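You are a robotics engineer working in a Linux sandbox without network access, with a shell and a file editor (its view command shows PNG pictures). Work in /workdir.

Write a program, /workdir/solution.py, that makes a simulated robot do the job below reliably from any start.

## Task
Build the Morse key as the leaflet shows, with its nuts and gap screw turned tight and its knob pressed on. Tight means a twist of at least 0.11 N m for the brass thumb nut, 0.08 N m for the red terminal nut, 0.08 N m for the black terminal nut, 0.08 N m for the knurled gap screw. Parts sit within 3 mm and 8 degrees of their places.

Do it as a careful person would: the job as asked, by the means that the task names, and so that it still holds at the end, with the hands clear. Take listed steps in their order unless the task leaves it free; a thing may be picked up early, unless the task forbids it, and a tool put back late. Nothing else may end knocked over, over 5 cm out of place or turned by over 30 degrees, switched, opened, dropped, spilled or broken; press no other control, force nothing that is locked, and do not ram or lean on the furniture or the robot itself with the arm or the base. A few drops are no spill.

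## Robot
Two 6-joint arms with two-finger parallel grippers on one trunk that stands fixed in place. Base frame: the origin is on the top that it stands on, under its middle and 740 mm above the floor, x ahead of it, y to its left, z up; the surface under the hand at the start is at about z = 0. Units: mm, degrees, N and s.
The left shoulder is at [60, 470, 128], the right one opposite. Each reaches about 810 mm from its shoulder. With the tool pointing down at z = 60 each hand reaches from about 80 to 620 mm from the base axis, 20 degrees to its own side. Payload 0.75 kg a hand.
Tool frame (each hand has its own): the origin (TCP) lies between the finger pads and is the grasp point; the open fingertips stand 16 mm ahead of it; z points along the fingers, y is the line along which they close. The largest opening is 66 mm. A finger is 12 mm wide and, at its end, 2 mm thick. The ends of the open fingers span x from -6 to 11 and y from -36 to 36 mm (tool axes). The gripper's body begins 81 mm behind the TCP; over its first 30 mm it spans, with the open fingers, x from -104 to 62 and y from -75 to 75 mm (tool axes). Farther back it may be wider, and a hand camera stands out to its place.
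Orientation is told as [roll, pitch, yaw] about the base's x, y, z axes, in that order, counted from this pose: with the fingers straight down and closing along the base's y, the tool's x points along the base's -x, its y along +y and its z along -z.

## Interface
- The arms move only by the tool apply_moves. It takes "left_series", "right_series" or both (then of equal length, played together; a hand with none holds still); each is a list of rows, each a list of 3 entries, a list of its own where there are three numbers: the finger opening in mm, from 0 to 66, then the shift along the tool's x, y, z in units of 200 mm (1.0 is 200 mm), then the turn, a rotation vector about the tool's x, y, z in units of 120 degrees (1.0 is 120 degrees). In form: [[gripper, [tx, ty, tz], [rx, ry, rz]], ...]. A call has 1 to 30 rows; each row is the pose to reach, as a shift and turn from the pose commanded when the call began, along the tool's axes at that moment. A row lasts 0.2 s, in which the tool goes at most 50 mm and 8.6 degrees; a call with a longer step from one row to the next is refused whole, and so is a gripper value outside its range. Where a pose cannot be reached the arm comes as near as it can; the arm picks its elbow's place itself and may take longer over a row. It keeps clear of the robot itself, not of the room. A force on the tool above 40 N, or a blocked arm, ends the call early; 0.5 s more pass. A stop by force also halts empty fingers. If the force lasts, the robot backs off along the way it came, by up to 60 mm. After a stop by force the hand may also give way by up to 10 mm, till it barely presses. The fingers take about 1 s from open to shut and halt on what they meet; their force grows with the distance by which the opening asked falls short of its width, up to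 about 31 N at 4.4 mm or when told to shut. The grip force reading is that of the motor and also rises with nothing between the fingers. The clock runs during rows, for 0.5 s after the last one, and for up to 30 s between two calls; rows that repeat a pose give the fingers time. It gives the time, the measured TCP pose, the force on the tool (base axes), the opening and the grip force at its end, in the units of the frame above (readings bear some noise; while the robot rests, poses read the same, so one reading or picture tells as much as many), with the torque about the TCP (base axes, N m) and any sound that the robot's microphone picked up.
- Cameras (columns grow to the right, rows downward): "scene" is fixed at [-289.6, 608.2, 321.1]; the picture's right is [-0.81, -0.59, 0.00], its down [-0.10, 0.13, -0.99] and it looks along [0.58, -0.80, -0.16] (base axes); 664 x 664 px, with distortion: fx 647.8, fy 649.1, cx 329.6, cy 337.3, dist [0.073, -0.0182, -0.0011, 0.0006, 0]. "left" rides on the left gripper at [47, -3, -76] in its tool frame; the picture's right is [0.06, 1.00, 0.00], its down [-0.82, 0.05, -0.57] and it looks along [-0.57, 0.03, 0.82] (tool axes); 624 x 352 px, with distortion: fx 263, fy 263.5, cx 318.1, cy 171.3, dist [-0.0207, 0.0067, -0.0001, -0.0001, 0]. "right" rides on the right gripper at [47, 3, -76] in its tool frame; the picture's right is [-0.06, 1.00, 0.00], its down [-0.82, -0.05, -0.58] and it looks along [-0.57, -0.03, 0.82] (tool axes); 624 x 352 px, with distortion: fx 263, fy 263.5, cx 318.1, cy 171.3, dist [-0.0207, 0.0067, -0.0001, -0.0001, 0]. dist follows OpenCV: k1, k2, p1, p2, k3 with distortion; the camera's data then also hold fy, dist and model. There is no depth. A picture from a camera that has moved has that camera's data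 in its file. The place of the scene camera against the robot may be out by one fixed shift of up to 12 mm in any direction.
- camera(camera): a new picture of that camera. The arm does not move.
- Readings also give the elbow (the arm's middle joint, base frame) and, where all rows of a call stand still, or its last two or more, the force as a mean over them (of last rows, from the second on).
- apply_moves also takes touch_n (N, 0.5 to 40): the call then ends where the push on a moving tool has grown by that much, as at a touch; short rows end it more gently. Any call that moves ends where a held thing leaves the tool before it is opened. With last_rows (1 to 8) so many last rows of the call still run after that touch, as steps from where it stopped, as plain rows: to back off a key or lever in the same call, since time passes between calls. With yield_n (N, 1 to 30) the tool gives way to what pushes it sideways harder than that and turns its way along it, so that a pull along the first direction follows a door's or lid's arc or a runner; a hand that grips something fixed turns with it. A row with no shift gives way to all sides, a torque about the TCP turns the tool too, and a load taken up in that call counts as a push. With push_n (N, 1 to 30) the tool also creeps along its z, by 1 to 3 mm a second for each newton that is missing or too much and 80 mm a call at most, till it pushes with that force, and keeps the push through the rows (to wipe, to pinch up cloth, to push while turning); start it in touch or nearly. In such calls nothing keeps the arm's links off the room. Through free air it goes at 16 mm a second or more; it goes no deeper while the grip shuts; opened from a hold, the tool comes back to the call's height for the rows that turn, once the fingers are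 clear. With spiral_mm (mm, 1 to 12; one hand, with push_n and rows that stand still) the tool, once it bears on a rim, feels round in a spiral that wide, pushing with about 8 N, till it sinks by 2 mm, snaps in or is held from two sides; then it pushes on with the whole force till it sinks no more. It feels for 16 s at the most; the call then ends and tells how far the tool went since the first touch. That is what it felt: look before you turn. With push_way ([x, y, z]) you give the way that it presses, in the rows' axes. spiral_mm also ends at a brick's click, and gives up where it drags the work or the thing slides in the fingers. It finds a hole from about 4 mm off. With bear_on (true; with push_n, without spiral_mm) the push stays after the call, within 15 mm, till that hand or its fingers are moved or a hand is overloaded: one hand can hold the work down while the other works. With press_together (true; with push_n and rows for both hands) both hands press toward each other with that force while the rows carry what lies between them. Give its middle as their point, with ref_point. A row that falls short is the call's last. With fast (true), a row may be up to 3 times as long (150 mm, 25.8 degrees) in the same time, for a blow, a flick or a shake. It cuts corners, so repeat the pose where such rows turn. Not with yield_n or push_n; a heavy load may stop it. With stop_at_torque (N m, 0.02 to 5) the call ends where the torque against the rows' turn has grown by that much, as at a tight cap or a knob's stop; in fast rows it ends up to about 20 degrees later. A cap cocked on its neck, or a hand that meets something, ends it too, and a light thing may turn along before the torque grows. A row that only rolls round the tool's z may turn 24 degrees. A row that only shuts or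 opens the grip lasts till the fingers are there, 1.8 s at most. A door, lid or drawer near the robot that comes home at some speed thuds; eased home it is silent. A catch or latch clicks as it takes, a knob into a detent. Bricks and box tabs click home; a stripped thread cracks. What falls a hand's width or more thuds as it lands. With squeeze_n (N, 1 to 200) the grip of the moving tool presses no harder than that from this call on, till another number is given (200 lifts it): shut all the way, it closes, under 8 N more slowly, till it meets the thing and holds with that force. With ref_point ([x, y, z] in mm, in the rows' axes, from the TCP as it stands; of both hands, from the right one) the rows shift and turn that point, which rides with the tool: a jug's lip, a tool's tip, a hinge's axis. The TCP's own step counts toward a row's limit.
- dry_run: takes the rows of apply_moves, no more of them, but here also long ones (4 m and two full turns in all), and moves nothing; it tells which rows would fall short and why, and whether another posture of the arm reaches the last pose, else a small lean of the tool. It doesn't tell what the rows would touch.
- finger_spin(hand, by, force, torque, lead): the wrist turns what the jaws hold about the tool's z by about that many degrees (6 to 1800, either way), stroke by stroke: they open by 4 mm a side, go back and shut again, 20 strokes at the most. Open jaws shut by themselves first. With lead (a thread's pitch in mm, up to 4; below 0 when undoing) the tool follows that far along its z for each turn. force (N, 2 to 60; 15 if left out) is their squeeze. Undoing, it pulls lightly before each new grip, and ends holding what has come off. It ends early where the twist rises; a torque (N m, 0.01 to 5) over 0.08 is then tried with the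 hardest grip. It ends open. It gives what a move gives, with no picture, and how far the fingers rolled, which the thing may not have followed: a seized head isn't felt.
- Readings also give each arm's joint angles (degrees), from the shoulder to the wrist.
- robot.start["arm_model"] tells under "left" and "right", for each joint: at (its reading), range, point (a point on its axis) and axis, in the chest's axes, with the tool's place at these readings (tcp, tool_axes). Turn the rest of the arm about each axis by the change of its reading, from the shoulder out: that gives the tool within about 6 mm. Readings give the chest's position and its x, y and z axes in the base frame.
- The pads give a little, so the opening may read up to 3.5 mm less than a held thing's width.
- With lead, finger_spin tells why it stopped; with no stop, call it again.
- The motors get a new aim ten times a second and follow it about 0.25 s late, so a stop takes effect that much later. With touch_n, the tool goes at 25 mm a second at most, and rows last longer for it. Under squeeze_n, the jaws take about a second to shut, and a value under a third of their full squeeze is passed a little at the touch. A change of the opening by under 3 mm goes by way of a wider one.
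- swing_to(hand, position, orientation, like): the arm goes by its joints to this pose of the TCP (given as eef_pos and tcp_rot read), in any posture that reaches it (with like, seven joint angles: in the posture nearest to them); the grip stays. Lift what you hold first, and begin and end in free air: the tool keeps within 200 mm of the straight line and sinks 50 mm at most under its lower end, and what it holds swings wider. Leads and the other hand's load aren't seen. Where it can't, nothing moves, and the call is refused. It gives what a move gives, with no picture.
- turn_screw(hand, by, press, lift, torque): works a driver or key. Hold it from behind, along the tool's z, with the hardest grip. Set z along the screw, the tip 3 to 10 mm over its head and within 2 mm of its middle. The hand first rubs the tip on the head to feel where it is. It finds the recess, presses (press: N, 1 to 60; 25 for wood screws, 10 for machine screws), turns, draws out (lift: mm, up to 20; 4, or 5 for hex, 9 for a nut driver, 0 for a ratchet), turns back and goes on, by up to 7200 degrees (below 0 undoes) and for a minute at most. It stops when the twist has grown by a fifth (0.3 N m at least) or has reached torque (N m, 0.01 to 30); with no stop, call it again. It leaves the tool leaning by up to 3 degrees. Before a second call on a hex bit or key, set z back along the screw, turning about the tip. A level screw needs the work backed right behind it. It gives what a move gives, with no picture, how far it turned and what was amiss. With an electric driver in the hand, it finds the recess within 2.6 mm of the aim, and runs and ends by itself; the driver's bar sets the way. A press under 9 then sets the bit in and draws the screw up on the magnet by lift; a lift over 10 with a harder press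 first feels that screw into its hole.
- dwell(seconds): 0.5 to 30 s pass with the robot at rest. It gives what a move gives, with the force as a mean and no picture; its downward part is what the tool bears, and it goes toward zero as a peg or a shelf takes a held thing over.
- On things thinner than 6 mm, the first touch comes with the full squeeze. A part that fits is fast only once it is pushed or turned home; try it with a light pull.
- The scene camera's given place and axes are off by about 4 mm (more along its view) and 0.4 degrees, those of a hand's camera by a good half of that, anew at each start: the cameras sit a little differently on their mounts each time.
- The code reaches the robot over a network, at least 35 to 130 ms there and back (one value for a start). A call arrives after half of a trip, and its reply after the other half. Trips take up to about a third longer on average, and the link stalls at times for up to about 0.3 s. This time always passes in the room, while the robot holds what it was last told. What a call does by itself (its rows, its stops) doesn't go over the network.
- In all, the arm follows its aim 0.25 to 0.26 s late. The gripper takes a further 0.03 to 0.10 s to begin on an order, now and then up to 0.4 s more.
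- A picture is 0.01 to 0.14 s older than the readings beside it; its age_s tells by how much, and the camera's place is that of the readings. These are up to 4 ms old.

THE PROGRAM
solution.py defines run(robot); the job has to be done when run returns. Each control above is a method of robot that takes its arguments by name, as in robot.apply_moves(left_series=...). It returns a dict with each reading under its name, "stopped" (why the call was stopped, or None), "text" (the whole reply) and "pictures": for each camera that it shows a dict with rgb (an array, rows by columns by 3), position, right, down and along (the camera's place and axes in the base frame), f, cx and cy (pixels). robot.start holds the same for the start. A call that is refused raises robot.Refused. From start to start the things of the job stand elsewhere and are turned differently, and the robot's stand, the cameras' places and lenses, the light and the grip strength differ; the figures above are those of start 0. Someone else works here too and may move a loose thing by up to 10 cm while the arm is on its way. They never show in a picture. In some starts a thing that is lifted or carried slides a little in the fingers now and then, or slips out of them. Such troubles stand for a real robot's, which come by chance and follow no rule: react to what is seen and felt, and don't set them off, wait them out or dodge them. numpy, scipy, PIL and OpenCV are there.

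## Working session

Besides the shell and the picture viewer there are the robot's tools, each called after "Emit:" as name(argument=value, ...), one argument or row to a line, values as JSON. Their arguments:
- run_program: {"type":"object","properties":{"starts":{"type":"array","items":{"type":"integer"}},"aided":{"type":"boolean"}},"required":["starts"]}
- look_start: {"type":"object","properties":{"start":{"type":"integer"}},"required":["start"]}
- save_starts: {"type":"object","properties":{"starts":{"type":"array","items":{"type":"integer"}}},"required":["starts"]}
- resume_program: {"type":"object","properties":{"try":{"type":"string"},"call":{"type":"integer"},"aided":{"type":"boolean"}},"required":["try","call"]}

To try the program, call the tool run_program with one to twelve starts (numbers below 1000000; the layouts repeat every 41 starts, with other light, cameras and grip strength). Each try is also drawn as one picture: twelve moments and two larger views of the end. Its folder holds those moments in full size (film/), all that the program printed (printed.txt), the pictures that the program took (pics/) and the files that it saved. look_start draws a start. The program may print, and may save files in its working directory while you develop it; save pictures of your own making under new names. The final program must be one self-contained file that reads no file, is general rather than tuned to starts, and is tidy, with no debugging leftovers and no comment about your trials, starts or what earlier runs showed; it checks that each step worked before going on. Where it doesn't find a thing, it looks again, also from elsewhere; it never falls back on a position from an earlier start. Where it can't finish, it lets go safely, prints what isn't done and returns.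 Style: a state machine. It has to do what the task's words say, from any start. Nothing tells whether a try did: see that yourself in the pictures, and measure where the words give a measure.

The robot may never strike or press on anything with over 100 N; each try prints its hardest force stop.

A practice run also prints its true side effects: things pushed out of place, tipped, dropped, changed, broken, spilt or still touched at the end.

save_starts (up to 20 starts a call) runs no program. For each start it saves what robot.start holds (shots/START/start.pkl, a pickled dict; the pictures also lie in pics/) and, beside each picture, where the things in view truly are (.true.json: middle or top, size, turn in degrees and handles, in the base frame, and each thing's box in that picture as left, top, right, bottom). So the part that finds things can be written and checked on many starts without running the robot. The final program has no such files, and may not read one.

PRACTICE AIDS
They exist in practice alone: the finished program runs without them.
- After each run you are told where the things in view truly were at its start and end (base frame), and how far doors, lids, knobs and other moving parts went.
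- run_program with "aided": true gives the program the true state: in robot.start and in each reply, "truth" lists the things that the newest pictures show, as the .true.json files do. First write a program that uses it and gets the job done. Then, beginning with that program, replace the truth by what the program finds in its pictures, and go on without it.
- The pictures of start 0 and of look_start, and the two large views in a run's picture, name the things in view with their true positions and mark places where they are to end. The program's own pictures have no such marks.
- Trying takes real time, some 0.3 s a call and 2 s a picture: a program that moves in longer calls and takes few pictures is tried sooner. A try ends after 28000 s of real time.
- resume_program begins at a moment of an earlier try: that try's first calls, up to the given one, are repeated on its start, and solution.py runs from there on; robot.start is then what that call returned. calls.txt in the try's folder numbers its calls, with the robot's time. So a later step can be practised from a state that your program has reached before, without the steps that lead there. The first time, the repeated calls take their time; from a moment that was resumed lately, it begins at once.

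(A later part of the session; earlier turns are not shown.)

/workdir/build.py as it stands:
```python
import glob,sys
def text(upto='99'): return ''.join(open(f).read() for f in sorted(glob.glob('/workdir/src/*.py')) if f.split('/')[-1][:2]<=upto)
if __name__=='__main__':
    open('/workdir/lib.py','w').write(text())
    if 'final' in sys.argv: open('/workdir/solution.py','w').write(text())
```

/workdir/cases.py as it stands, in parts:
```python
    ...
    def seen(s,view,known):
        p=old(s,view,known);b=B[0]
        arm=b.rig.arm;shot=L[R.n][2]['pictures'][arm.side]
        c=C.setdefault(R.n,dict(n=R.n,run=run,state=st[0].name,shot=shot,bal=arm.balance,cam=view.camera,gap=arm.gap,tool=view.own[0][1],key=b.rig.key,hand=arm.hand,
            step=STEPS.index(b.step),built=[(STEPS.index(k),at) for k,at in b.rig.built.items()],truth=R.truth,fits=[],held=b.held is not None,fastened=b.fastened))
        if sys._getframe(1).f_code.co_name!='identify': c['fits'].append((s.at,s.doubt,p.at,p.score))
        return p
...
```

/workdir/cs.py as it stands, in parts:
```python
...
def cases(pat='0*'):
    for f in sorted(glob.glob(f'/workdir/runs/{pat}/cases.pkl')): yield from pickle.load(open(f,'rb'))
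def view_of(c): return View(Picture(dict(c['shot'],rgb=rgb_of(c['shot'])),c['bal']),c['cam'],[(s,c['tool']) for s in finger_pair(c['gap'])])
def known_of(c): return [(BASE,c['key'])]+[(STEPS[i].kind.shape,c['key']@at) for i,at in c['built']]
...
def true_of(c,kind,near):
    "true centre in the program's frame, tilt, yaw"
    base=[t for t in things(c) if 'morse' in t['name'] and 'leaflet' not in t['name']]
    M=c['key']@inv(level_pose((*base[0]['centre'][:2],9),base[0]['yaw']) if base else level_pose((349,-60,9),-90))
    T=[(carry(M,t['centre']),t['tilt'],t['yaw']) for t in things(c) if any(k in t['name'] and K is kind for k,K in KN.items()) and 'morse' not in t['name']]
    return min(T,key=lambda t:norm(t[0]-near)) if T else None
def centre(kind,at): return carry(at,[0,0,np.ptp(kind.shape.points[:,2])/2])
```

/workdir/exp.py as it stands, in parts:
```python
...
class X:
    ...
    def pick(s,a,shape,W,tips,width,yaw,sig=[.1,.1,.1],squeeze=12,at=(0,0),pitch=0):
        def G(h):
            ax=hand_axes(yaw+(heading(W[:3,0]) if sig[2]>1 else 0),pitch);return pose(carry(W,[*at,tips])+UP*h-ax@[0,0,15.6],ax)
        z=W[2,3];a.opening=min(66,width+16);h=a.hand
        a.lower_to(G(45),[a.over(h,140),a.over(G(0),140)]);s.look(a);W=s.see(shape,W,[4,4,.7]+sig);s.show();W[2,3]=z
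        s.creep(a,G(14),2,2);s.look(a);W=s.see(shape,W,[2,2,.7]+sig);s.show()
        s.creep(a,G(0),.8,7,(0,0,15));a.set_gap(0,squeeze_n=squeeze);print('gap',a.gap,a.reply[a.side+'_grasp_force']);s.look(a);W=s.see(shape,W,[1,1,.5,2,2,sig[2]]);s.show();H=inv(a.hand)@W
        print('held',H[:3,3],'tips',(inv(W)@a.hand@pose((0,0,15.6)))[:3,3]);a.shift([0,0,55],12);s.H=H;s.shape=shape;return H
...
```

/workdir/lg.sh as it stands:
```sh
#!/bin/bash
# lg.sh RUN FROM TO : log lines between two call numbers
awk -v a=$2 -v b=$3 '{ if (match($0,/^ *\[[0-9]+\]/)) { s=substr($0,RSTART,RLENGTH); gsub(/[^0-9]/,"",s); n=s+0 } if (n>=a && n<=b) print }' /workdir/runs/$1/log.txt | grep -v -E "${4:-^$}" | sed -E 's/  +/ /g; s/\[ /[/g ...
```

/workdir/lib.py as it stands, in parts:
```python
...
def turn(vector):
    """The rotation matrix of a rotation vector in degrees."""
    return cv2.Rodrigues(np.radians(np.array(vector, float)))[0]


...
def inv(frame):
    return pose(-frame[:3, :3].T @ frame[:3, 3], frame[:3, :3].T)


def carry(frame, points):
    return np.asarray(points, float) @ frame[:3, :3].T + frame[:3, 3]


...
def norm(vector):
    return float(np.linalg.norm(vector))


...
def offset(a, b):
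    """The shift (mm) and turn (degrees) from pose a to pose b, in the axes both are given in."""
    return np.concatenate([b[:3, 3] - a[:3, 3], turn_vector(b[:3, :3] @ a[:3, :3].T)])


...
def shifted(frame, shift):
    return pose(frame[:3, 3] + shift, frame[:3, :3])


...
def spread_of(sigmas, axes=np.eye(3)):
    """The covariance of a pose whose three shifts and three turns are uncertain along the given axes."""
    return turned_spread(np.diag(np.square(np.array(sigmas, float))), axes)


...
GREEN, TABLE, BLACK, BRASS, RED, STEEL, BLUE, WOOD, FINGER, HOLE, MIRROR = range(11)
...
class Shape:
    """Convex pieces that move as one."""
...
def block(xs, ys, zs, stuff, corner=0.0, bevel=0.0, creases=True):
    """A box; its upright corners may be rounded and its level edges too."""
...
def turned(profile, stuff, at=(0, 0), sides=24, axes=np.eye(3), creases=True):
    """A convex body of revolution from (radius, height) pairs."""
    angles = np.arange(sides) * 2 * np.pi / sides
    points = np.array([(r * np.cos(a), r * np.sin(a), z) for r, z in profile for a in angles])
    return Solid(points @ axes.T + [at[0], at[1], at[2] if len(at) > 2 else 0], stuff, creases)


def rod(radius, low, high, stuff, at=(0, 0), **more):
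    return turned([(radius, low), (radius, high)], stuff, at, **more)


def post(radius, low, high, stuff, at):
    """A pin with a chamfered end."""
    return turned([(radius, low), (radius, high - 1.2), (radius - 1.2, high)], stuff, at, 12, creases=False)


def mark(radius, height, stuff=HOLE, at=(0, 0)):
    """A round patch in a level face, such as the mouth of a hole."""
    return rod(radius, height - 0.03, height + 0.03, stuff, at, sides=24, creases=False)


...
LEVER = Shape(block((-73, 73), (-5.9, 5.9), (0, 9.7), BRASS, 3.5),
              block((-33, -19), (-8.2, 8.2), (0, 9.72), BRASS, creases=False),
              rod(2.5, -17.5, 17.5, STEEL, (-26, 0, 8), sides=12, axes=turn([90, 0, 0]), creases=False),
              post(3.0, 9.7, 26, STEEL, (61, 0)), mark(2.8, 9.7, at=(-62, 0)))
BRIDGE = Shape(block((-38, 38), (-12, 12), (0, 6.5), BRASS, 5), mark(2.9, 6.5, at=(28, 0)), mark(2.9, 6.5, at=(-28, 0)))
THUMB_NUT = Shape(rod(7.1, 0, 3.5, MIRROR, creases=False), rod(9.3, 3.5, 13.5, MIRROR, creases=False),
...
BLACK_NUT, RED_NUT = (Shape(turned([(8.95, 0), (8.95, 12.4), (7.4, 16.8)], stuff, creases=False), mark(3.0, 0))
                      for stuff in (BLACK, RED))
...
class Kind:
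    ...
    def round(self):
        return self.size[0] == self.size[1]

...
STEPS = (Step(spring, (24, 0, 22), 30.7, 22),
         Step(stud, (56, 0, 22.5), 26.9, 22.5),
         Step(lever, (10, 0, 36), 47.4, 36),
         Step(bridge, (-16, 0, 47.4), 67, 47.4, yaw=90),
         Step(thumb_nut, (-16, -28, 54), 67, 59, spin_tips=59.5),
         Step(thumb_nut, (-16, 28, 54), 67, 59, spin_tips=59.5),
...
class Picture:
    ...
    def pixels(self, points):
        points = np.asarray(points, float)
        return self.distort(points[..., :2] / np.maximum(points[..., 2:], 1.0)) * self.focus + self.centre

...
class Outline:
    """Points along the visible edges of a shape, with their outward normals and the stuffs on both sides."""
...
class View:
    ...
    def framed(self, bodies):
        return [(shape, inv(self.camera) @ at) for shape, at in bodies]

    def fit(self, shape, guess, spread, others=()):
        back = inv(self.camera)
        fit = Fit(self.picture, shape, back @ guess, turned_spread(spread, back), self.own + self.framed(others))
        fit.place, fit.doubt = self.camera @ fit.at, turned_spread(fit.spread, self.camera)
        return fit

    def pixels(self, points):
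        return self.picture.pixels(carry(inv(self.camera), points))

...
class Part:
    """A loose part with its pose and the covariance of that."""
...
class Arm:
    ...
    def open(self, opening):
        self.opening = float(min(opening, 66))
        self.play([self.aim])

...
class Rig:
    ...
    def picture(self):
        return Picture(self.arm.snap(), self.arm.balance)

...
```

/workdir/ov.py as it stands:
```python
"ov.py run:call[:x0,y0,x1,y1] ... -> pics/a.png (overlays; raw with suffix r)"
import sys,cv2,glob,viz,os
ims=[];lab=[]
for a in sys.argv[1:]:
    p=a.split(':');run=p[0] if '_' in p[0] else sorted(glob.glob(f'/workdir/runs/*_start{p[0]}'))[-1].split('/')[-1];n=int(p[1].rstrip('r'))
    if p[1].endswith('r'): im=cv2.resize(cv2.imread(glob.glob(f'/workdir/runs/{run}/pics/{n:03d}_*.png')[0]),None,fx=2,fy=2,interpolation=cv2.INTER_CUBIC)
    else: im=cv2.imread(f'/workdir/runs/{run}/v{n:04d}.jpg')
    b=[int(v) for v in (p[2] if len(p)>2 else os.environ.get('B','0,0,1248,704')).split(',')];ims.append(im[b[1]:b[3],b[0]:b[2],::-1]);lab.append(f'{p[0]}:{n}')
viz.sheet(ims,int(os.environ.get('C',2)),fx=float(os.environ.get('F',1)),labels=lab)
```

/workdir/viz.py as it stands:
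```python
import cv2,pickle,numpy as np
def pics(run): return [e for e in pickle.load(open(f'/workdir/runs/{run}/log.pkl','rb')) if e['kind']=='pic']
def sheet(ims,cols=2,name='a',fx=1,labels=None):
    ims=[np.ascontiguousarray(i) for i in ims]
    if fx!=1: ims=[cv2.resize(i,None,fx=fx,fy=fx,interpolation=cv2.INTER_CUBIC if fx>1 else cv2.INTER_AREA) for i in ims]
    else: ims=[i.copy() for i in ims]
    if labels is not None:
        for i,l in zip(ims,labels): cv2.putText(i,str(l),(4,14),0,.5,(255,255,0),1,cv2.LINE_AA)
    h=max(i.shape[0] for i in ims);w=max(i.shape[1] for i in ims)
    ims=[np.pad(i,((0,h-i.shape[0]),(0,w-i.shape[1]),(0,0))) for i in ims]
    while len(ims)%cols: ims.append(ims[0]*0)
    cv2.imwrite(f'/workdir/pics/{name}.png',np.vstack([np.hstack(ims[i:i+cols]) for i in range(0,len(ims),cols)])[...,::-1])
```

```bash
cd /workdir; export OMP_NUM_THREADS=1 OPENBLAS_NUM_THREADS=1
sed -i "s/base=\[t for t in things(c) if 'morse' in t\['name'\] and 'leaflet' not in t\['name'\]\]/base=[t for t in things(c) if t['name']=='key base']/" cs.py
cat > t9.py <<'E'
"error of fits against the truth, by kind and state"
from cs import *
import sys,collections
def evaluate(kinds=None,pat='0*'):
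    E=collections.defaultdict(list)
    for c in cases(pat):
        kind=STEPS[c['step']].kind
        if not c['fits'] or (kinds and kind not in kinds) or c['run'].endswith('84'): continue
        at,doubt,got,score=c['fits'][-1 if c['held'] else 0];t=true_of(c,kind,centre(kind,got))
        if t is None or score<4 or norm(t[0]-centre(kind,got))>10: continue
        v=view_of(c);kn=known_of(c)
        if c['state']=='CHECK': at=shifted(at,t[0]-centre(kind,at));doubt=doubt*9
        else: at=shifted(at,(t[0]-centre(kind,at))*[0,0,1]);doubt=doubt+spread_of([1,1,3,0,0,0])
        p=Part(kind,at,doubt).seen(v,kn);e=centre(kind,p.at)-t[0]
        E[kind.name,c['state']+('h' if c['held'] else '')].append((e[2],norm(e[:2]),p.score,np.sqrt(p.doubt[2,2])))
    for k in sorted(E):
        a=np.array(E[k]);print(f'{k[0][:10]:10s} {k[1]:8s} n{len(a):3d} z {a[:,0].mean():5.1f} +-{a[:,0].std():4.1f} xy {np.median(a[:,1]):4.1f} score {np.median(a[:,2]):4.0f} sig {np.median(a[:,3]):.1f}')
if __name__=='__main__': evaluate([getattr(lib,k) for k in sys.argv[1:]])
E
python3 t9.py
```

```text
black term CHECK    n  7 z   0.3 +- 1.1 xy  1.0 score    8 sig 3.8
black term GRASP    n  9 z  -1.3 +- 0.7 xy  0.6 score   12 sig 1.2
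black term GRASPh   n  5 z  -0.9 +- 1.0 xy  0.5 score   16 sig 1.4
black term INSERTh  n 10 z   0.4 +- 0.3 xy  0.5 score   19 sig 1.8
brass thum CHECK    n 24 z   0.2 +- 2.5 xy  1.0 score   12 sig 2.0
brass thum GRASP    n 28 z  -0.9 +- 1.2 xy  0.8 score   19 sig 1.0
brass thum GRASPh   n 13 z   1.9 +- 3.0 xy  1.9 score   10 sig 0.6
brass thum INSERTh  n 26 z   0.3 +- 2.4 xy  1.1 score    9 sig 0.8
bridge     CHECK    n  6 z   1.1 +- 1.1 xy  1.2 score   61 sig 0.7
bridge     GRASP    n 14 z  -0.9 +- 0.8 xy  0.5 score   85 sig 0.4
bridge     GRASPh   n  7 z  -0.8 +- 0.8 xy  0.8 score   79 sig 0.3
bridge     INSERTh  n 16 z  -0.4 +- 0.7 xy  0.7 score   83 sig 0.3
coil sprin CHECK    n  7 z   0.8 +- 1.5 xy  0.4 score   13 sig 3.3
coil sprin GRASP    n 13 z  -0.5 +- 1.0 xy  0.8 score   10 sig 1.7
coil sprin GRASPh   n  5 z   1.8 +- 1.2 xy  1.0 score    8 sig 1.6
coil sprin INSERTh  n 14 z  -0.1 +- 1.7 xy  0.8 score   11 sig 1.8
contact st CHECK    n  7 z   0.6 +- 2.6 xy  0.5 score   16 sig 2.4
contact st GRASP    n 24 z   0.4 +- 0.9 xy  0.6 score   20 sig 1.5
contact st GRASPh   n  4 z   0.5 +- 0.7 xy  0.8 score   11 sig 1.4
contact st INSERTh  n 10 z   0.5 +- 0.6 xy  0.6 score   14 sig 1.1
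finger dis CHECK    n  5 z  -0.3 +- 0.3 xy  1.3 score   47 sig 1.0
finger dis GRASP    n 10 z  -0.4 +- 0.6 xy  0.9 score   33 sig 0.4
finger dis GRASPh   n  5 z  -0.5 +- 0.5 xy  1.9 score   31 sig 0.4
finger dis INSERTh  n 12 z  -0.5 +- 0.8 xy  1.1 score   48 sig 0.6
gap screw  CHECK    n 10 z   2.6 +- 1.5 xy  0.9 score   24 sig 1.5
gap screw  GRASP    n 10 z   0.1 +- 1.5 xy  1.1 score   22 sig 1.0
gap screw  GRASPh   n  5 z  -0.4 +- 1.1 xy  1.7 score   13 sig 0.8
gap screw  INSERTh  n 10 z   1.2 +- 0.5 xy  0.6 score   17 sig 0.7
knob       CHECK    n  8 z   2.4 +- 1.9 xy  1.6 score   29 sig 1.4
knob       GRASP    n  8 z   0.6 +- 0.3 xy  0.8 score   31 sig 0.6
knob       GRASPh   n  4 z  -0.7 +- 1.5 xy  1.1 score   18 sig 0.6
knob       INSERTh  n  9 z   2.0 +- 1.6 xy  2.3 score   27 sig 0.6
lever      CHECK    n 10 z   4.3 +- 1.9 xy  1.1 score   56 sig 1.1
lever      GRASP    n 20 z   1.9 +- 2.1 xy  0.8 score   72 sig 0.6
lever      GRASPh   n 10 z   1.4 +- 1.5 xy  1.4 score   51 sig 0.4
lever      INSERTh  n 27 z   1.4 +- 1.0 xy  1.5 score   57 sig 0.4
red termin CHECK    n 13 z   4.8 +- 2.3 xy  4.7 score   19 sig 2.2
red termin GRASP    n  8 z  -1.4 +- 0.6 xy  1.2 score   23 sig 1.1
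red termin GRASPh   n  4 z  -1.1 +- 0.4 xy  1.6 score   15 sig 1.5
red termin INSERTh  n  8 z   0.5 +- 0.6 xy  1.2 score   15 sig 1.6
```

```bash
cd /workdir; export OMP_NUM_THREADS=1 OPENBLAS_NUM_THREADS=1
cat >> cs.py <<'E'
def overlay(v,items,known=(),box=None,fx=3,pad=25):
    "items: (shape, pose, colour)"
    im=cv2.resize(np.uint8(v.picture.rgb.clip(0,255)),None,fx=fx,fy=fx,interpolation=cv2.INTER_CUBIC);P=[]
    for shape,at,col in items:
        o=Outline(v.picture,shape,inv(v.camera)@at,v.own+v.framed(known),2.0);P.append(o.pixels)
        for x,y in (o.pixels+.5)*fx-.5: cv2.circle(im,(int(round(x)),int(round(y))),0,col,-1)
    P=np.vstack(P) if P else None
    if box is None: box=[*(P.min(0)-pad).clip(0),*(P.max(0)+pad)] if len(P) else [0,0,624,352]
    b=(np.array(box)*fx).astype(int);return im[b[1]:b[3],b[0]:b[2]]
def case(start,n): return [c for c in cases(f'*_start{start}') if c['n']==n][-1]
E
python3 - <<'E'
from cs import *
import viz
ims=[]
for s,n in((108,187),(98,174)):
    c=case(s,n);v=view_of(c);ims.append(overlay(v,[(LEVER,c['fits'][0][0],(255,0,255))],known_of(c),fx=3,pad=12))
viz.sheet(ims,2)
E
```

```text
(no output)
```

View /workdir/pics/a.png

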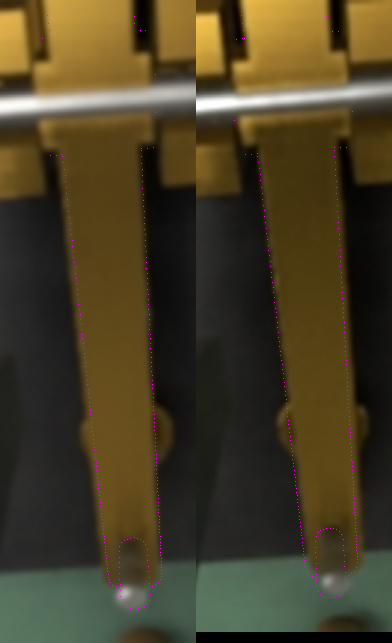

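```bash
cd /workdir; export OMP_NUM_THREADS=1 OPENBLAS_NUM_THREADS=1
python3 - <<'E'
from cs import *
import viz
ims=[]
for s,n in((108,135),(108,139),(108,152),(98,161)):
    c=case(s,n);v=view_of(c)
    at=c['fits'][-1][2] if c['fits'] else None
    if at is None: at=case(108,137)['fits'][0][2]
    p=v.pixels(carry(at,[-26,0,8]));ims.append(overlay(v,[(LEVER,at,(255,0,255))],known_of(c),fx=4,box=[max(p[0]-65,0),max(p[1]-50,0),p[0]+65,p[1]+60]))
viz.sheet(ims,2)
E
```

```text
(no output)
```

View /workdir/pics/a.png

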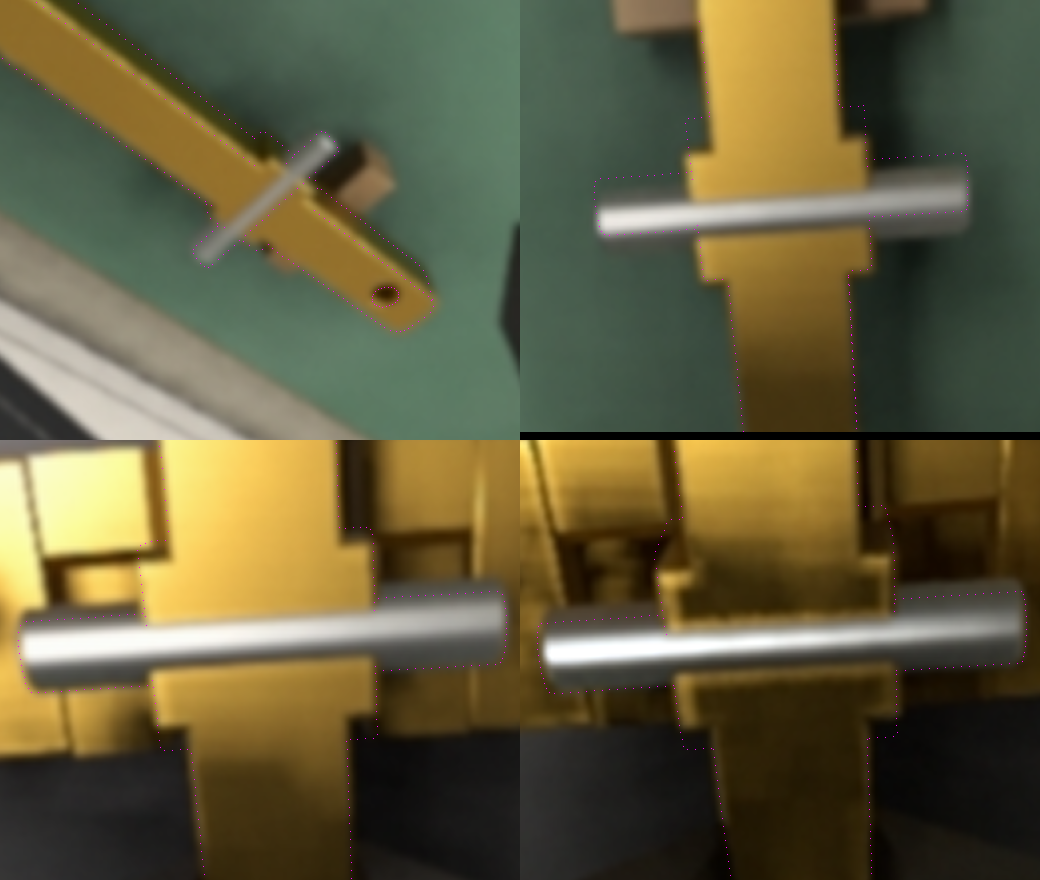

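```bash
cd /workdir; export OMP_NUM_THREADS=1 OPENBLAS_NUM_THREADS=1
cat > mf.py <<'E'
"model fitting: least squares on edge distances over many cases"
from cs import *
def gather(kind,limit=40,pick=lambda c:True):
    out=[]
    for c in cases():
        if STEPS[c['step']].kind is not kind or not c['fits'] or c['run'].endswith('84') or not pick(c): continue
        at,doubt,got,score=c['fits'][-1 if c['held'] else 0];t=true_of(c,kind,centre(kind,got))
        if t is None or score<4 or norm(t[0]-centre(kind,got))>10: continue
        at=shifted(got,t[0]-centre(kind,got));out.append((view_of(c),known_of(c),at,c))
    return out[::max(1,len(out)//limit)]
def total(G,shape,sig=(1,1,.7,1,1,1)):
    S=[];Z=[]
    for v,kn,at,c in G:
        f=v.fit(shape,at,spread_of(sig),kn);S.append(f.quality);Z.append(f.place[2,3]-at[2,3])
    return np.mean(S),np.mean(Z)
def search(G,make,P,steps,rounds=2):
    best=total(G,make(**P));print('start',best)
    for r in range(rounds):
        for k,d in steps.items():
            for sg in(1,-1):
                moved=False
                while True:
                    Q=dict(P);Q[k]=round(P[k]+sg*d/(r+1),3);s=total(G,make(**Q))
                    if s[0]<=best[0]+1e-4: break
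                    P,best,moved=Q,s,True
                if moved: break
        print(P,best,flush=True)
    return P
E
cat > t10.py <<'E'
from mf import *
G=gather(lever,30);print(len(G))
def make(w,h,b,bw,bl,az,al,ar,s,hx,hr,l0,l1,ph):
    return Shape(block((-l0, l1), (-w, w), (0, h), BRASS, 3.5),
              block((-26-b, -26+b), (-bw, bw), (bl, h+.02), BRASS, creases=False),
              rod(ar, -al, al, STEEL, (-26, 0, az), sides=12, axes=turn([90, 0, 0]), creases=False),
              block((-26-s,-26+s),(-bw,bw),(h,h+.1),STEEL,creases=False),
              post(3.0, h, ph, STEEL, (61, 0)), mark(hr, h, at=(hx, 0)))
print(total(G,LEVER))
search(G,make,dict(w=6,h=10,b=6,bw=8.2,bl=0,az=8,al=17.5,ar=2.5,s=1.8,hx=-62,hr=2.8,l0=73,l1=73,ph=26),dict(b=.4,w=.1,bw=.2,s=.2,az=.5,al=.3,ar=.2,h=.4,bl=2,hx=.5,hr=.2,l0=.5,l1=.5,ph=.7))
E
time python3 t10.py
```

```text
34
(np.float64(0.4435456868508016), np.float64(0.7033702895579969))
start (np.float64(0.457170806353698), np.float64(0.2831392006949085))
{'w': 6.1, 'h': 10, 'b': 5.6, 'bw': 8.2, 'bl': 0, 'az': 9.0, 'al': 17.2, 'ar': 2.5, 's': 2.2, 'hx': -62, 'hr': 2.8, 'l0': 73, 'l1': 72.5, 'ph': 26} (np.float64(0.4850782215215909), np.float64(-0.06596534778028464))
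{'w': 6.1, 'h': 10, 'b': 5.6, 'bw': 8.2, 'bl': 1.0, 'az': 9.0, 'al': 17.35, 'ar': 2.5, 's': 2.3, 'hx': -62, 'hr': 2.8, 'l0': 73, 'l1': 72.5, 'ph': 26.35} (np.float64(0.48881845330753726), np.float64(-0.192116191303012))
real	1m34.591s
user	1m34.331s
sys	0m0.188s
```

```bash
cd /workdir; export OMP_NUM_THREADS=1 OPENBLAS_NUM_THREADS=1
cp -r src /tmp/src_030; cp lib.py /tmp/lib_030.py
python3 - <<'E'
t=open('src/25_models.py').read();a=t.index('LEVER = ');b=t.index('BRIDGE = ')
open('src/25_models.py','w').write(t[:a]+'''LEVER = Shape(block((-73, 72.7), (-6.1, 6.1), (0, 10), BRASS, 3.5),
              block((-31.6, -20.4), (-8.2, 8.2), (0, 10.02), BRASS, creases=False),
              rod(2.5, -17.4, 17.4, STEEL, (-26, 0, 9), sides=12, axes=turn([90, 0, 0]), creases=False),
              block((-28.3, -23.7), (-8.2, 8.2), (10, 10.1), STEEL, creases=False),
              post(3.0, 10, 26.2, STEEL, (61, 0)), mark(2.8, 10, at=(-62, 0)))
'''+t[b:])
E
python3 build.py; python3 t9.py lever
python3 - <<'E'
from cs import *
import viz
ims=[]
for s,n in((83,896),(95,1009),(119,1117)):
    c=case(s,n);v=view_of(c);ims.append(overlay(v,[(RED_NUT,c['fits'][0][2],(0,255,255)),(RED_NUT,c['fits'][1][2],(255,255,0))],known_of(c),fx=4,pad=22))
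for s in (92,95,119,98):
  for c in cases(f'*_start{s}'):
    k=STEPS[c['step']].kind
    if c['state']=='CHECK' and k in(knob,gap_screw) and c['fastened']:
        v=view_of(c);ims.append(overlay(v,[(k.shape,c['fits'][0][0],(0,255,255))],known_of(c),fx=4,pad=12));print(s,c['n'],k.name,true_of(c,k,c['fits'][0][0][:3,3]),offset(c['fits'][0][0],c['fits'][0][2]))
viz.sheet(ims[:8],4)
E
```

```text
lever      CHECK    n 10 z   0.5 +- 1.1 xy  1.0 score   73 sig 1.2
lever      GRASP    n 20 z  -0.5 +- 1.1 xy  0.8 score   76 sig 0.7
lever      GRASPh   n 10 z  -0.5 +- 0.9 xy  0.9 score   52 sig 0.4
lever      INSERTh  n 27 z   0.2 +- 0.6 xy  0.8 score   74 sig 0.4
95 676 gap screw (array([346.7,  -7.6,  54. ]), 0, 172.0) [ 0.2 -0.4  1.   0.8 -0.2 -0. ]
95 766 knob (array([ 345.9, -129.9,   73. ]), 0, -120.0) [ 0.9 -0.1  2.7  1.1  1.9 -0. ]
119 766 gap screw (array([351.6,  -6.3,  55. ]), 0, -128.0) [ 0.4  0.4  1.7  1.2 -0.5 -0. ]
119 874 knob (array([ 353. , -128.1,   73. ]), 0, -90.0) [ 0.2 -0.3 -0.7  0.1  0.1 -0. ]
98 579 gap screw (array([345.5,  -9.1,  55. ]), 0, -51.0) [ 0.1 -0.   2.5  1.6 -0.6 -0. ]
98 674 knob (array([ 344.6, -129. ,   73. ]), 0, 89.0) [ 0.   0.4  2.5  1.4  0.8 -0. ]
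```

View /workdir/pics/a.png

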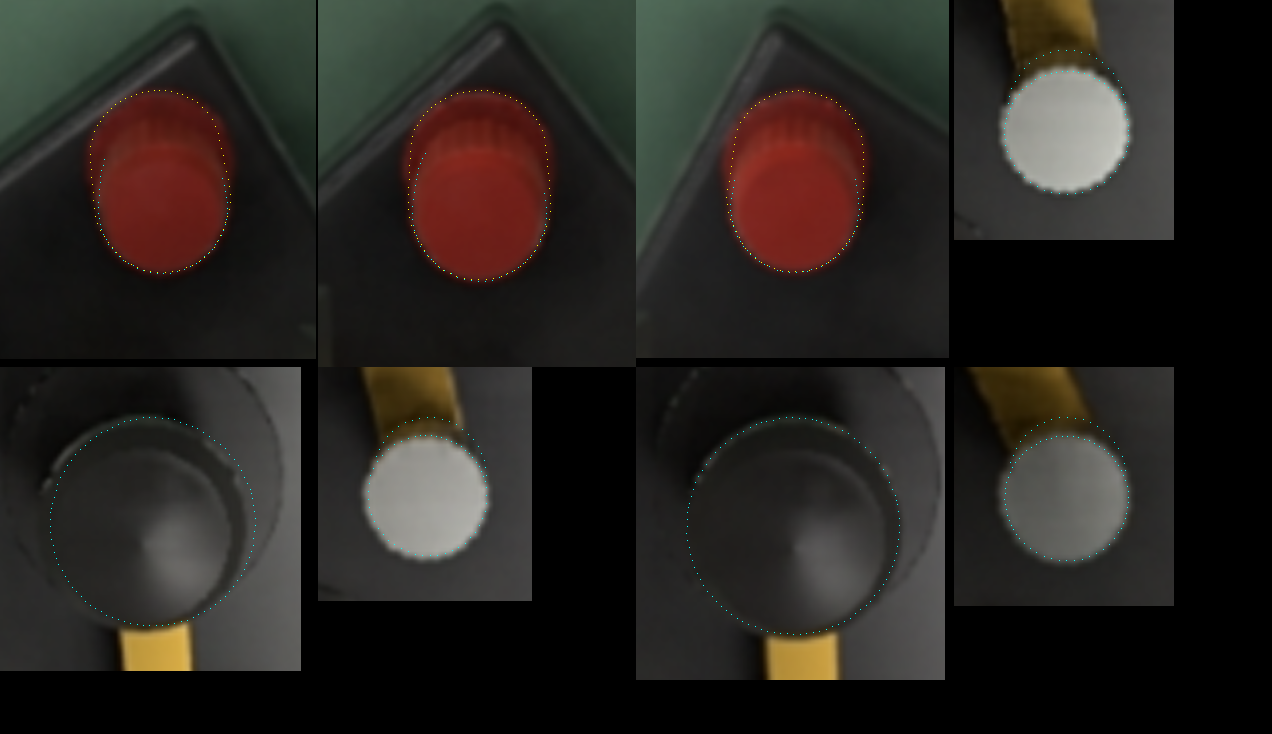

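```bash
cd /workdir; export OMP_NUM_THREADS=1 OPENBLAS_NUM_THREADS=1
cat > t11.py <<'E'
from mf import *
import sys,mf
old=mf.total;mf.total=lambda G,s:old(G,s,(1,1,.4,1,1,.1))
up=lambda c:true_of(c,STEPS[c['step']].kind,c['fits'][0][2][:3,3]) is not None and true_of(c,STEPS[c['step']].kind,c['fits'][0][2][:3,3])[1]<8 and c['fits'][0][2][2,2]>.9
def thumb(r0,h0,r,h,hr): return Shape(rod(r0, 0, h0, MIRROR, creases=False), rod(r, h0, h, MIRROR, creases=False),mark(r, h, BRASS), mark(hr, h+.05), mark(r, h0, BRASS), mark(r0, 0, BRASS), mark(hr, -0.05))
def screw(r,h0,h): return Shape(rod(2.5, 0, 18, MIRROR, sides=12, creases=False), rod(4, 18, h0, MIRROR, sides=12, creases=False),rod(r, h0, h, MIRROR, creases=False), mark(r, h, STEEL))
def kn(r0,r1,z1,r2,z2,r3,z3): return Shape(rod(r0, 0, z1, BLACK, creases=False),turned([(r1, z1), (r2, z2-1.1), (r2, z2), (r3, z3), (3, 28)], BLACK, creases=False))
def nut(st): return lambda r,z,rt,h: Shape(turned([(r, 0), (r, z), (rt, h)], st, creases=False), mark(3.0, 0))
def std(r,h,rb): return Shape(rod(r, 0, h, MIRROR, creases=False), rod(rb, h, 13, STEEL, sides=12, creases=False),mark(r, h, STEEL), mark(r, 0, STEEL))
def spr(r,h): return Shape(rod(r, 0, h, BLUE, creases=False))
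def dsc(r,h): return Shape(rod(r, 0, h, BLACK, sides=36, creases=False))
def brg(l,w,h,c,hr): return Shape(block((-l, l), (-w, w), (0, h), BRASS, c), mark(hr, h, at=(28, 0)), mark(hr, h, at=(-28, 0)))
J=[(thumb_nut,thumb,dict(r0=7.1,h0=3.5,r=9.3,h=13.5,hr=3.2),dict(r=.15,h=.3,hr=.2,h0=.7)),
(gap_screw,screw,dict(r=8.6,h0=21,h=31.5),dict(r=.15,h=.3,h0=.7)),
(knob,kn,dict(r0=8.8,r1=13.5,z1=15.3,r2=14.5,z2=21.9,r3=12,z3=25.5),dict(r2=.15,z2=.6,r1=.3,z1=.6,r3=.4,z3=.5,r0=.4)),
(black_nut,nut(BLACK),dict(r=8.95,z=12.4,rt=7.4,h=16.8),dict(r=.15,z=.8,rt=.3,h=.3)),
(red_nut,nut(RED),dict(r=8.95,z=12.4,rt=7.4,h=16.8),dict(r=.15,z=.8,rt=.3,h=.3)),
(stud,std,dict(r=6.5,h=11,rb=2.5),dict(r=.15,h=.4)),(spring,spr,dict(r=6.25,h=13.6),dict(r=.15,h=.4)),(disc,dsc,dict(r=22,h=3.8),dict(r=.15,h=.4)),
(bridge,brg,dict(l=38,w=12,h=6.5,c=5,hr=2.9),dict(l=.2,w=.15,h=.3,c=.7,hr=.2))]
for k,m,P,S in J[int(sys.argv[1])::2]:
    G=gather(k,30,up);print(k.name,len(G),P);search(G,m,P,S)
E
(python3 t11.py 0 > /tmp/a.txt 2>&1 & python3 t11.py 1 >/tmp/b.txt 2>&1; wait); cat /tmp/a.txt /tmp/b.txt | sed -E 's/np.float64//g; s/([0-9]\.[0-9]{3})[0-9]+/\1/g'
```

```text
brass thumb nut 42 {'r0': 7.1, 'h0': 3.5, 'r': 9.3, 'h': 13.5, 'hr': 3.2}
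start ((0.256), (-0.047))
Traceback (most recent call last):
  File "/workdir/t11.py", line 21, in <module>
    G=gather(k,30,up);print(k.name,len(G),P);search(G,m,P,S)
                                             ~~~~~~^^^^^^^^^
  File "/workdir/mf.py", line 23, in search
    Q=dict(P);Q[k]=round(P[k]+sg*d/(r+1),3);s=total(G,make(**Q))
                                                      ~~~~^^^^^
  File "/workdir/t11.py", line 5, in thumb
    def thumb(r0,h0,r,h,hr): return Shape(rod(r0, 0, h0, MIRROR, creases=False), rod(r, h0, h, MIRROR, creases=False),mark(r, h, BRASS), mark(hr, h+.05), mark(r, h0, BRASS), mark(r0, 0, BRASS), mark(hr, -0.05))
                                                                                                                                         ~~~~^^^^^^^^^^^
  File "/workdir/lib.py", line 181, in mark
    return rod(radius, height - 0.03, height + 0.03, stuff, at, sides=24, creases=False)
  File "/workdir/lib.py", line 171, in rod
    return turned([(radius, low), (radius, high)], stuff, at, **more)
  File "/workdir/lib.py", line 167, in turned
    return Solid(points @ axes.T + [at[0], at[1], at[2] if len(at) > 2 else 0], stuff, creases)
  File "/workdir/lib.py", line 121, in __init__
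    hull = ConvexHull(self.points)
  File "scipy/spatial/_qhull.pyx", line 2492, in scipy.spatial._qhull.ConvexHull.__init__
  File "scipy/spatial/_qhull.pyx", line 356, in scipy.spatial._qhull._Qhull.__init__
scipy.spatial._qhull.QhullError: QH6013 qhull input error: input is less than 3-dimensional since all points have the same x coordinate    0

While executing:  | qhull i Qt
Options selected for Qhull 2020.2.r 2020/08/31:
  run-id 427463700  incidence  Qtriangulate  _pre-merge  _zero-centrum
  _max-width 0.06  Error-roundoff 1.2e-14  _one-merge 8.5e-14
  _near-inside 4.3e-13  Visible-distance 2.4e-14  U-max-coplanar 2.4e-14
  Width-outside 4.9e-14  _wide-facet 1.5e-13  _maxoutside 9.7e-14

gap screw 35 {'r': 8.6, 'h0': 21, 'h': 31.5}
start ((0.441), (0.070))
{'r': 8.6, 'h0': 21.7, 'h': 31.8} ((0.444), (0.050))
{'r': 8.675, 'h0': 21.7, 'h': 31.8} ((0.447), (-0.010))
black terminal nut 31 {'r': 8.95, 'z': 12.4, 'rt': 7.4, 'h': 16.8}
start ((0.404), (-0.019))
{'r': 8.95, 'z': 10.0, 'rt': 7.4, 'h': 16.8} ((0.409), (0.006))
{'r': 8.95, 'z': 9.6, 'rt': 7.4, 'h': 16.65} ((0.411), (0.025))
contact stud 33 {'r': 6.5, 'h': 11, 'rb': 2.5}
start ((0.529), (0.044))
{'r': 6.5, 'h': 11.4, 'rb': 2.5} ((0.536), (0.008))
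{'r': 6.5, 'h': 11.4, 'rb': 2.5} ((0.536), (0.008))
finger disc 32 {'r': 22, 'h': 3.8}
start ((0.402), (-0.139))
{'r': 22, 'h': 3.4} ((0.407), (0.026))
{'r': 22, 'h': 3.4} ((0.407), (0.026))
```

```bash
cd /workdir; W=190 N=64 ./lg.sh 030_start84 76 304 'base \[|settle|bear_down|stir|push|CHECK|identify gap|t=.*(SEEK|GRASP)'; grep -m3 sightings runs/030_start84/log.txt | cut -c1-330
```

```text
 [81] base q0.69 n1003 [0. -0.4 -0.1] 
 [81] seen s17 q0.87 c [350.5 -86.8 37.9] tilt 1 key [23.9 -0.1 22.1] true [349, -84, 38] z0 31.0 tilt 0 yaw -37.0
 [81] seen s19 q0.92 c [350.5 -86.9 39.1] tilt 3 key [23.9 -0.1 23.3] true [349, -84, 38] z0 31.0 tilt 0 yaw -37.0
[81] t=122 coil spring: NEXT
coil spring: done
 [85] base q0.47 n955 [-0.9 0.8 1.5] 
 [85] identify contact stud s6 c [223.2 -116.2 15.5] tilt 90 head 0 true [525, -52, 16] z0 9.0 tilt 0 yaw -177.0
 plan right yaw 0 lean 30 grip 60 open 29 cost 4.0 joints [53. 28. 95. 26. 76. 44.] 0.4s
 [87] base q0.55 n196 [-2.3 -1.7 0.5] 
 [87] seen s2 q0.08 c [223.4 -115.5 14.9] tilt 90 true [525, -52, 16] z0 9.0 tilt 0 yaw -177.0
 [89] base q0.47 n148 [-0.5 -1.7 1. ] 
 [89] seen s14 q0.18 c [224. -115.1 14.7] tilt 90 true [525, -52, 16] z0 9.0 tilt 0 yaw -177.0
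 [96] shut gap 0.1
contact stud: the fingers didn't close on it
 [100] base q0.52 n533 [-0.9 -1.1 0.5] 
 [100] identify contact stud s3 c [217.3 -350.5 11.2] tilt 90 head -90 true [525, -52, 16] z0 9.0 tilt 0 yaw -177.0
contact stud: not at the place where it was seen
[100] t=155 contact stud: SURVEY
[130] t=183 contact stud: CHART
 sightings {'contact s': [(0.4, 226, -116), (0.31, 224, -16)], 'lever': [(0.61, 488, -68), (0.48, 558, -236)], 'bridge': [(0.85, 424, 120), (0.4, 652, -326)], 'brass thu': [(0.82, 220, 122),
 [132] base q0.48 n981 [-0. 0.4 0.3] 
 [132] identify contact stud s6 c [223.4 -116. 15.5] tilt 90 head -0 true [525, -52, 16] z0 9.0 tilt 0 yaw -177.0
 plan right yaw -0 lean 30 grip 60 open 29 cost 4.8 joints [53. 28. 95. 26. 76. 44.] 0.4s
 [134] base q0.49 n194 [-1.8 -1.8 0.7] 
 [134] seen s4 q0.10 c [223.7 -115.2 15.1] tilt 90 true [525, -52, 16] z0 9.0 tilt 0 yaw -177.0
 [136] base q0.40 n142 [-0.6 -1.6 1.1] 
 [136] seen s15 q0.19 c [223.8 -115.1 14.8] tilt 90 true [525, -52, 16] z0 9.0 tilt 0 yaw -177.0
 [141] shut gap 0.0
contact stud: the fingers didn't close on it
 [145] base q0.52 n1010 [0.5 -0.4 -1.8] 
 [145] identify contact stud s6 c [225.3 -19. 15.4] tilt 90 head -1 true [525, -52, 16] z0 9.0 tilt 0 yaw -177.0
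 plan right yaw -1 lean 24 grip 66 open 22 cost 4.0 joints [61. 39. 73. 23. 79. 58.] 0.5s
 [147] base q0.44 n424 [-1.2 -1.5 0.2] 
 [147] seen s0 q0.06 c [225.1 -19.1 15.5] tilt 90 true [525, -52, 16] z0 9.0 tilt 0 yaw -177.0
 [149] base q0.35 n217 [-0.2 0.2 -0.2] 
 [149] seen s7 q0.13 c [226. -17.6 15.2] tilt 90 true [525, -52, 16] z0 9.0 tilt 0 yaw -177.0
 [158] shut gap 0.2
contact stud: the fingers didn't close on it
 [162] base q0.65 n120 [-1.1 -1.4 2. ] 
 [162] identify contact stud s1 c [216.6 -348.7 15.5] tilt 90 head 153 true [525, -52, 16] z0 9.0 tilt 0 yaw -177.0
 [162] identify contact stud s-4 c [238.5 -349.2 15.5] tilt 90 head -121 true [525, -52, 16] z0 9.0 tilt 0 yaw -177.0
contact stud: not at the place where it was seen
[162] t=243 contact stud: SURVEY
[192] t=273 contact stud: CHART
 sightings {'contact s': [(0.54, 530, -58), (0.48, 226, -18)], 'lever': [(0.69, 488, -68), (0.42, 596, -322)], 'bridge': [(0.86, 426, 124), (0.38, 604, -324)], 'brass thu': [(0.83, 222, 122)
 [194] base q0.00 n0 [0. 0. 0.] 
contact stud: not at the place where it was seen
 [196] base q0.55 n1264 [0.3 0.5 -0.8] 
 [196] identify contact stud s8 c [225.2 -19.8 15.4] tilt 90 head -179 true [525, -52, 16] z0 9.0 tilt 0 yaw -177.0
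 plan left yaw -179 lean 42 grip 48 open 29 cost 5.8 joints [-88. 39. 83. 49. 67. 67.] 0.5s
 [200] base q0.52 n309 [0. 1.1 0.8] 
 [200] seen s7 q0.13 c [224.8 -18.7 14.5] tilt 90 true [525, -52, 16] z0 9.0 tilt 0 yaw -177.0
 [202] base q0.61 n257 [-0.2 0.1 0.2] 
 [202] seen s9 q0.14 c [225.2 -18.7 14.6] tilt 90 true [525, -52, 16] z0 9.0 tilt 0 yaw -177.0
contact stud: a move ended early (out of reach)
[207] t=314 contact stud: RECOVER
 [212] base q0.63 n862 [-0.2 0.2 -0.8] 
 [212] identify contact stud s4 c [222.8 -18.2 15.4] tilt 90 head -178 true [525, -52, 16] z0 9.0 tilt 0 yaw -177.0
 plan right yaw -178 lean 36 grip 54 open 29 cost 6.1 joints [86. 30. 95. -42. 58. -70.] 0.5s
 [214] base q0.00 n0 [0. 0. 0.] 
 [214] seen s2 q0.08 c [222.5 -18.1 15.4] tilt 90 true [525, -52, 16] z0 9.0 tilt 0 yaw -177.0
 [216] base q0.00 n0 [0. 0. 0.] 
 [216] seen s11 q0.14 c [223. -16.8 15.1] tilt 90 true [525, -52, 16] z0 9.0 tilt 0 yaw -177.0
 [223] shut gap 0.3
  sightings {'coil spri': [(0.73, 370, 178), (0.47, 412, 262)], 'contact s': [(0.37, 224, -118), (0.36, 234, 528)], 'lever': [(0.48, 488, -68), (0.44, 558, -236)], 'bridge': [(0.82, 420, 122), (0.4, 652, -326)], 'brass thu': [(0.83, 216, 124), (0.79, 346, 124)], 'gap screw': [(0.77, 398, -252), (0.34, 220, -336)], 'finger di': [
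  sightings {'contact s': [(0.4, 226, -116), (0.31, 224, -16)], 'lever': [(0.61, 488, -68), (0.48, 558, -236)], 'bridge': [(0.85, 424, 120), (0.4, 652, -326)], 'brass thu': [(0.82, 220, 122), (0.78, 350, 122)], 'gap screw': [(0.76, 398, -252), (0.36, 222, -334)], 'finger di': [(0.9, 448, -246), (0.2, 152, 494)], 'knob': [(0.81, 
  sightings {'contact s': [(0.54, 530, -58), (0.48, 226, -18)], 'lever': [(0.69, 488, -68), (0.42, 596, -322)], 'bridge': [(0.86, 426, 124), (0.38, 604, -324)], 'brass thu': [(0.83, 222, 122), (0.82, 352, 124)], 'gap screw': [(0.8, 396, -254), (0.36, 218, -322)], 'finger di': [(0.88, 446, -246), (0.32, 44, 364)], 'knob': [(0.67,
```

```bash
cd /workdir; W=190 N=34 ./lg.sh 030_start84 223 325 'base |settle|bear_down|stir|push|CHECK|identify gap|t=.*(SEEK|GRASP)|sightings'; python3 ov.py 84:85 84:194 84:247 84:245 ; F=0.5 C=2 python3 ov.py 84:85 84:89 84:194 84:247 84:281 84:285 2>&1 | tail -1
```

```text
 [223] shut gap 0.3
contact stud: the fingers didn't close on it
 [227] identify contact stud s5 c [222.7 -116.3 15.6] tilt 90 head 1 true [525, -52, 16] z0 9.0 tilt 0 yaw -178.0
 plan right yaw 1 lean 30 grip 60 open 29 cost 7.7 joints [53. 29. 95. 25. 76. 44.] 0.4s
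 [229] seen s0 q0.06 c [222.9 -116.2 15.4] tilt 90 true [525, -52, 16] z0 9.0 tilt 0 yaw -178.0
 [231] seen s14 q0.18 c [224.1 -114.9 14.8] tilt 90 true [525, -52, 16] z0 9.0 tilt 0 yaw -178.0
 [237] shut gap 0.1
contact stud: the fingers didn't close on it
 [241] identify contact stud s-2 c [398.8 -235.9 15.4] tilt 0 head 0 true [525, -52, 16] z0 9.0 tilt 0 yaw -178.0
 [241] identify contact stud s-1 c [435.7 -260.4 15.6] tilt 90 head -55 true [525, -52, 16] z0 9.0 tilt 0 yaw -178.0
 [241] identify contact stud s-4 c [426. -241.5 15.6] tilt 90 head 30 true [525, -52, 16] z0 9.0 tilt 0 yaw -178.0
contact stud: not at the place where it was seen
 [243] identify contact stud s-2 c [517.7 -352.3 15.4] tilt 90 head -120 true [525, -52, 16] z0 9.0 tilt 0 yaw -178.0
 [243] identify contact stud s-5 c [524.1 -327.1 15.6] tilt 90 head -88 true [525, -52, 16] z0 9.0 tilt 0 yaw -178.0
contact stud: not at the place where it was seen
contact stud: not at the place where it was seen
contact stud: not at the place where it was seen
[247] t=387 contact stud: SURVEY
[277] t=415 contact stud: CHART
 [279] identify contact stud s15 c [526. -56.3 15.8] tilt 0 head 0 true [525, -52, 16] z0 9.0 tilt 0 yaw -178.0
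 plan right yaw 180 lean 12 grip 12 open 29 cost 3.1 joints [45. 59. 32. -7. 79. -133.] 0.7s
 [282] seen s20 q0.74 c [527. -56.2 14.9] tilt 0 true [525, -52, 16] z0 9.0 tilt 0 yaw -178.0
 [284] seen s13 q0.44 c [527. -56.1 14.9] tilt 1 true [525, -52, 16] z0 9.0 tilt 0 yaw -178.0
 [284] seen s10 q0.42 c [527.4 -56.1 14.5] tilt 180 true [525, -52, 16] z0 9.0 tilt 0 yaw -178.0
 [288] shut gap 12.0
 [289] seen s1 q0.19 c [526.6 -56.4 15. ] tilt 1 true [525, -52, 16] z0 9.0 tilt 0 yaw -178.0
 [289] seen s1 q0.19 c [526.6 -56.4 15. ] tilt 1 true [525, -52, 16] z0 9.0 tilt 0 yaw -178.0
[290] t=449 contact stud: INSERT
 [292] seen s-3 q0.14 c [354.3 -117.6 67.1] tilt 1 key [55.3 3.7 51.6] true [353, -115, 66] z0 59.0 tilt 1 yaw 92.0
 [292] seen s-5 q0.11 c [354.5 -114.7 67.7] tilt 8 key [53.3 3.8 52.3] true [353, -115, 66] z0 59.0 tilt 1 yaw 92.0
 [296] seen s-2 q0.14 c [350.5 -118.6 49.9] tilt 1 key [56.3 -0.1 34.4] true [349, -116, 49] z0 43.0 tilt 1 yaw 92.0
 [296] seen s-8 q0.06 c [350.7 -116.3 50.5] tilt 1 key [54.1 0. 35. ] true [349, -116, 49] z0 43.0 tilt 1 yaw 92.0
contact stud: it didn't go in
[306] t=472 contact stud: INSERT
TypeError: 'NoneType' object is not subscriptable
```

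```bash
cd /workdir; F=0.45 C=2 python3 ov.py 84:85 84:89 84:194 84:247 84:279 84:296 2>&1 | tail -1; W=190 N=24 ./lg.sh 030_start84 296 325 'base |CHECK|identify gap|t=.*(SEEK|GRASP)|sightings'
```

```text
 [296] seen s-2 q0.14 c [350.5 -118.6 49.9] tilt 1 key [56.3 -0.1 34.4] true [349, -116, 49] z0 43.0 tilt 1 yaw 92.0
 [296] seen s-8 q0.06 c [350.7 -116.3 50.5] tilt 1 key [54.1 0. 35. ] true [349, -116, 49] z0 43.0 tilt 1 yaw 92.0
 [298] settle x2 miss [0.4 -0.2 -1. ] P-1 lead 5 tilt 0.7 r78
 [301] bear_down x3 miss [0.3 -0.4 0.5] P6 lead 6 tilt 0.6 r79
 [301] bear_down x0 miss [0.3 -0.4 -3.9] P6 lead 6 tilt 0.6 r79
 stir 1.5 h 26.4 P4 lead 6 tilt 1.1
 [302] bear_down x0 miss [0.3 -0.5 -3.9] P4 lead 6 tilt 1.1 r79
 stir 2.3 h 26.5 P5 lead 6 tilt 1.2
 [303] bear_down x0 miss [0.6 -0.1 -4. ] P5 lead 6 tilt 1.2 r79
 stir 3.2 h 26.4 P4 lead 6 tilt 1.1
 [304] bear_down x0 miss [0.5 0.3 -3.9] P4 lead 6 tilt 1.1 r79
contact stud: it didn't go in
 push -2 z 51.0 P3 lead 3 tilt 1.2
[306] t=472 contact stud: INSERT
 [308] seen s-4 q0.11 c [352.5 -116.4 67.1] tilt 0 key [54.3 1.9 51.6] true [351, -114, 66] z0 60.0 tilt 1 yaw 92.0
 [308] seen s-6 q0.09 c [352.7 -113.7 67.7] tilt 5 key [52.2 2. 52.3] true [351, -114, 66] z0 60.0 tilt 1 yaw 92.0
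 [310] settle x2 miss [-0.1 0.6 -0.7] P-0 lead 4 tilt 0.4 r78
 [311] seen s-5 q0.11 c [350.9 -118.6 51.1] tilt 0 key [56.6 0.4 35.6] true [349, -116, 51] z0 44.0 tilt 1 yaw 92.0
 [311] seen s-9 q0.06 c [351.1 -116.3 51.8] tilt 1 key [54.3 0.5 36.3] true [349, -116, 51] z0 44.0 tilt 1 yaw 92.0
 [313] settle x2 miss [-0. 0.5 0.5] P-1 lead 3 tilt 0.4 r78
 [316] bear_down x3 miss [-0.2 0.2 0.5] P5 lead 6 tilt 0.4 r78
 [316] bear_down x0 miss [-0.2 0.2 -3.9] P5 lead 6 tilt 0.4 r78
 stir 1.5 h 26.4 P7 lead 6 tilt 0.5
 [317] bear_down x0 miss [-0.2 0.2 -3.9] P7 lead 6 tilt 0.5 r78
```

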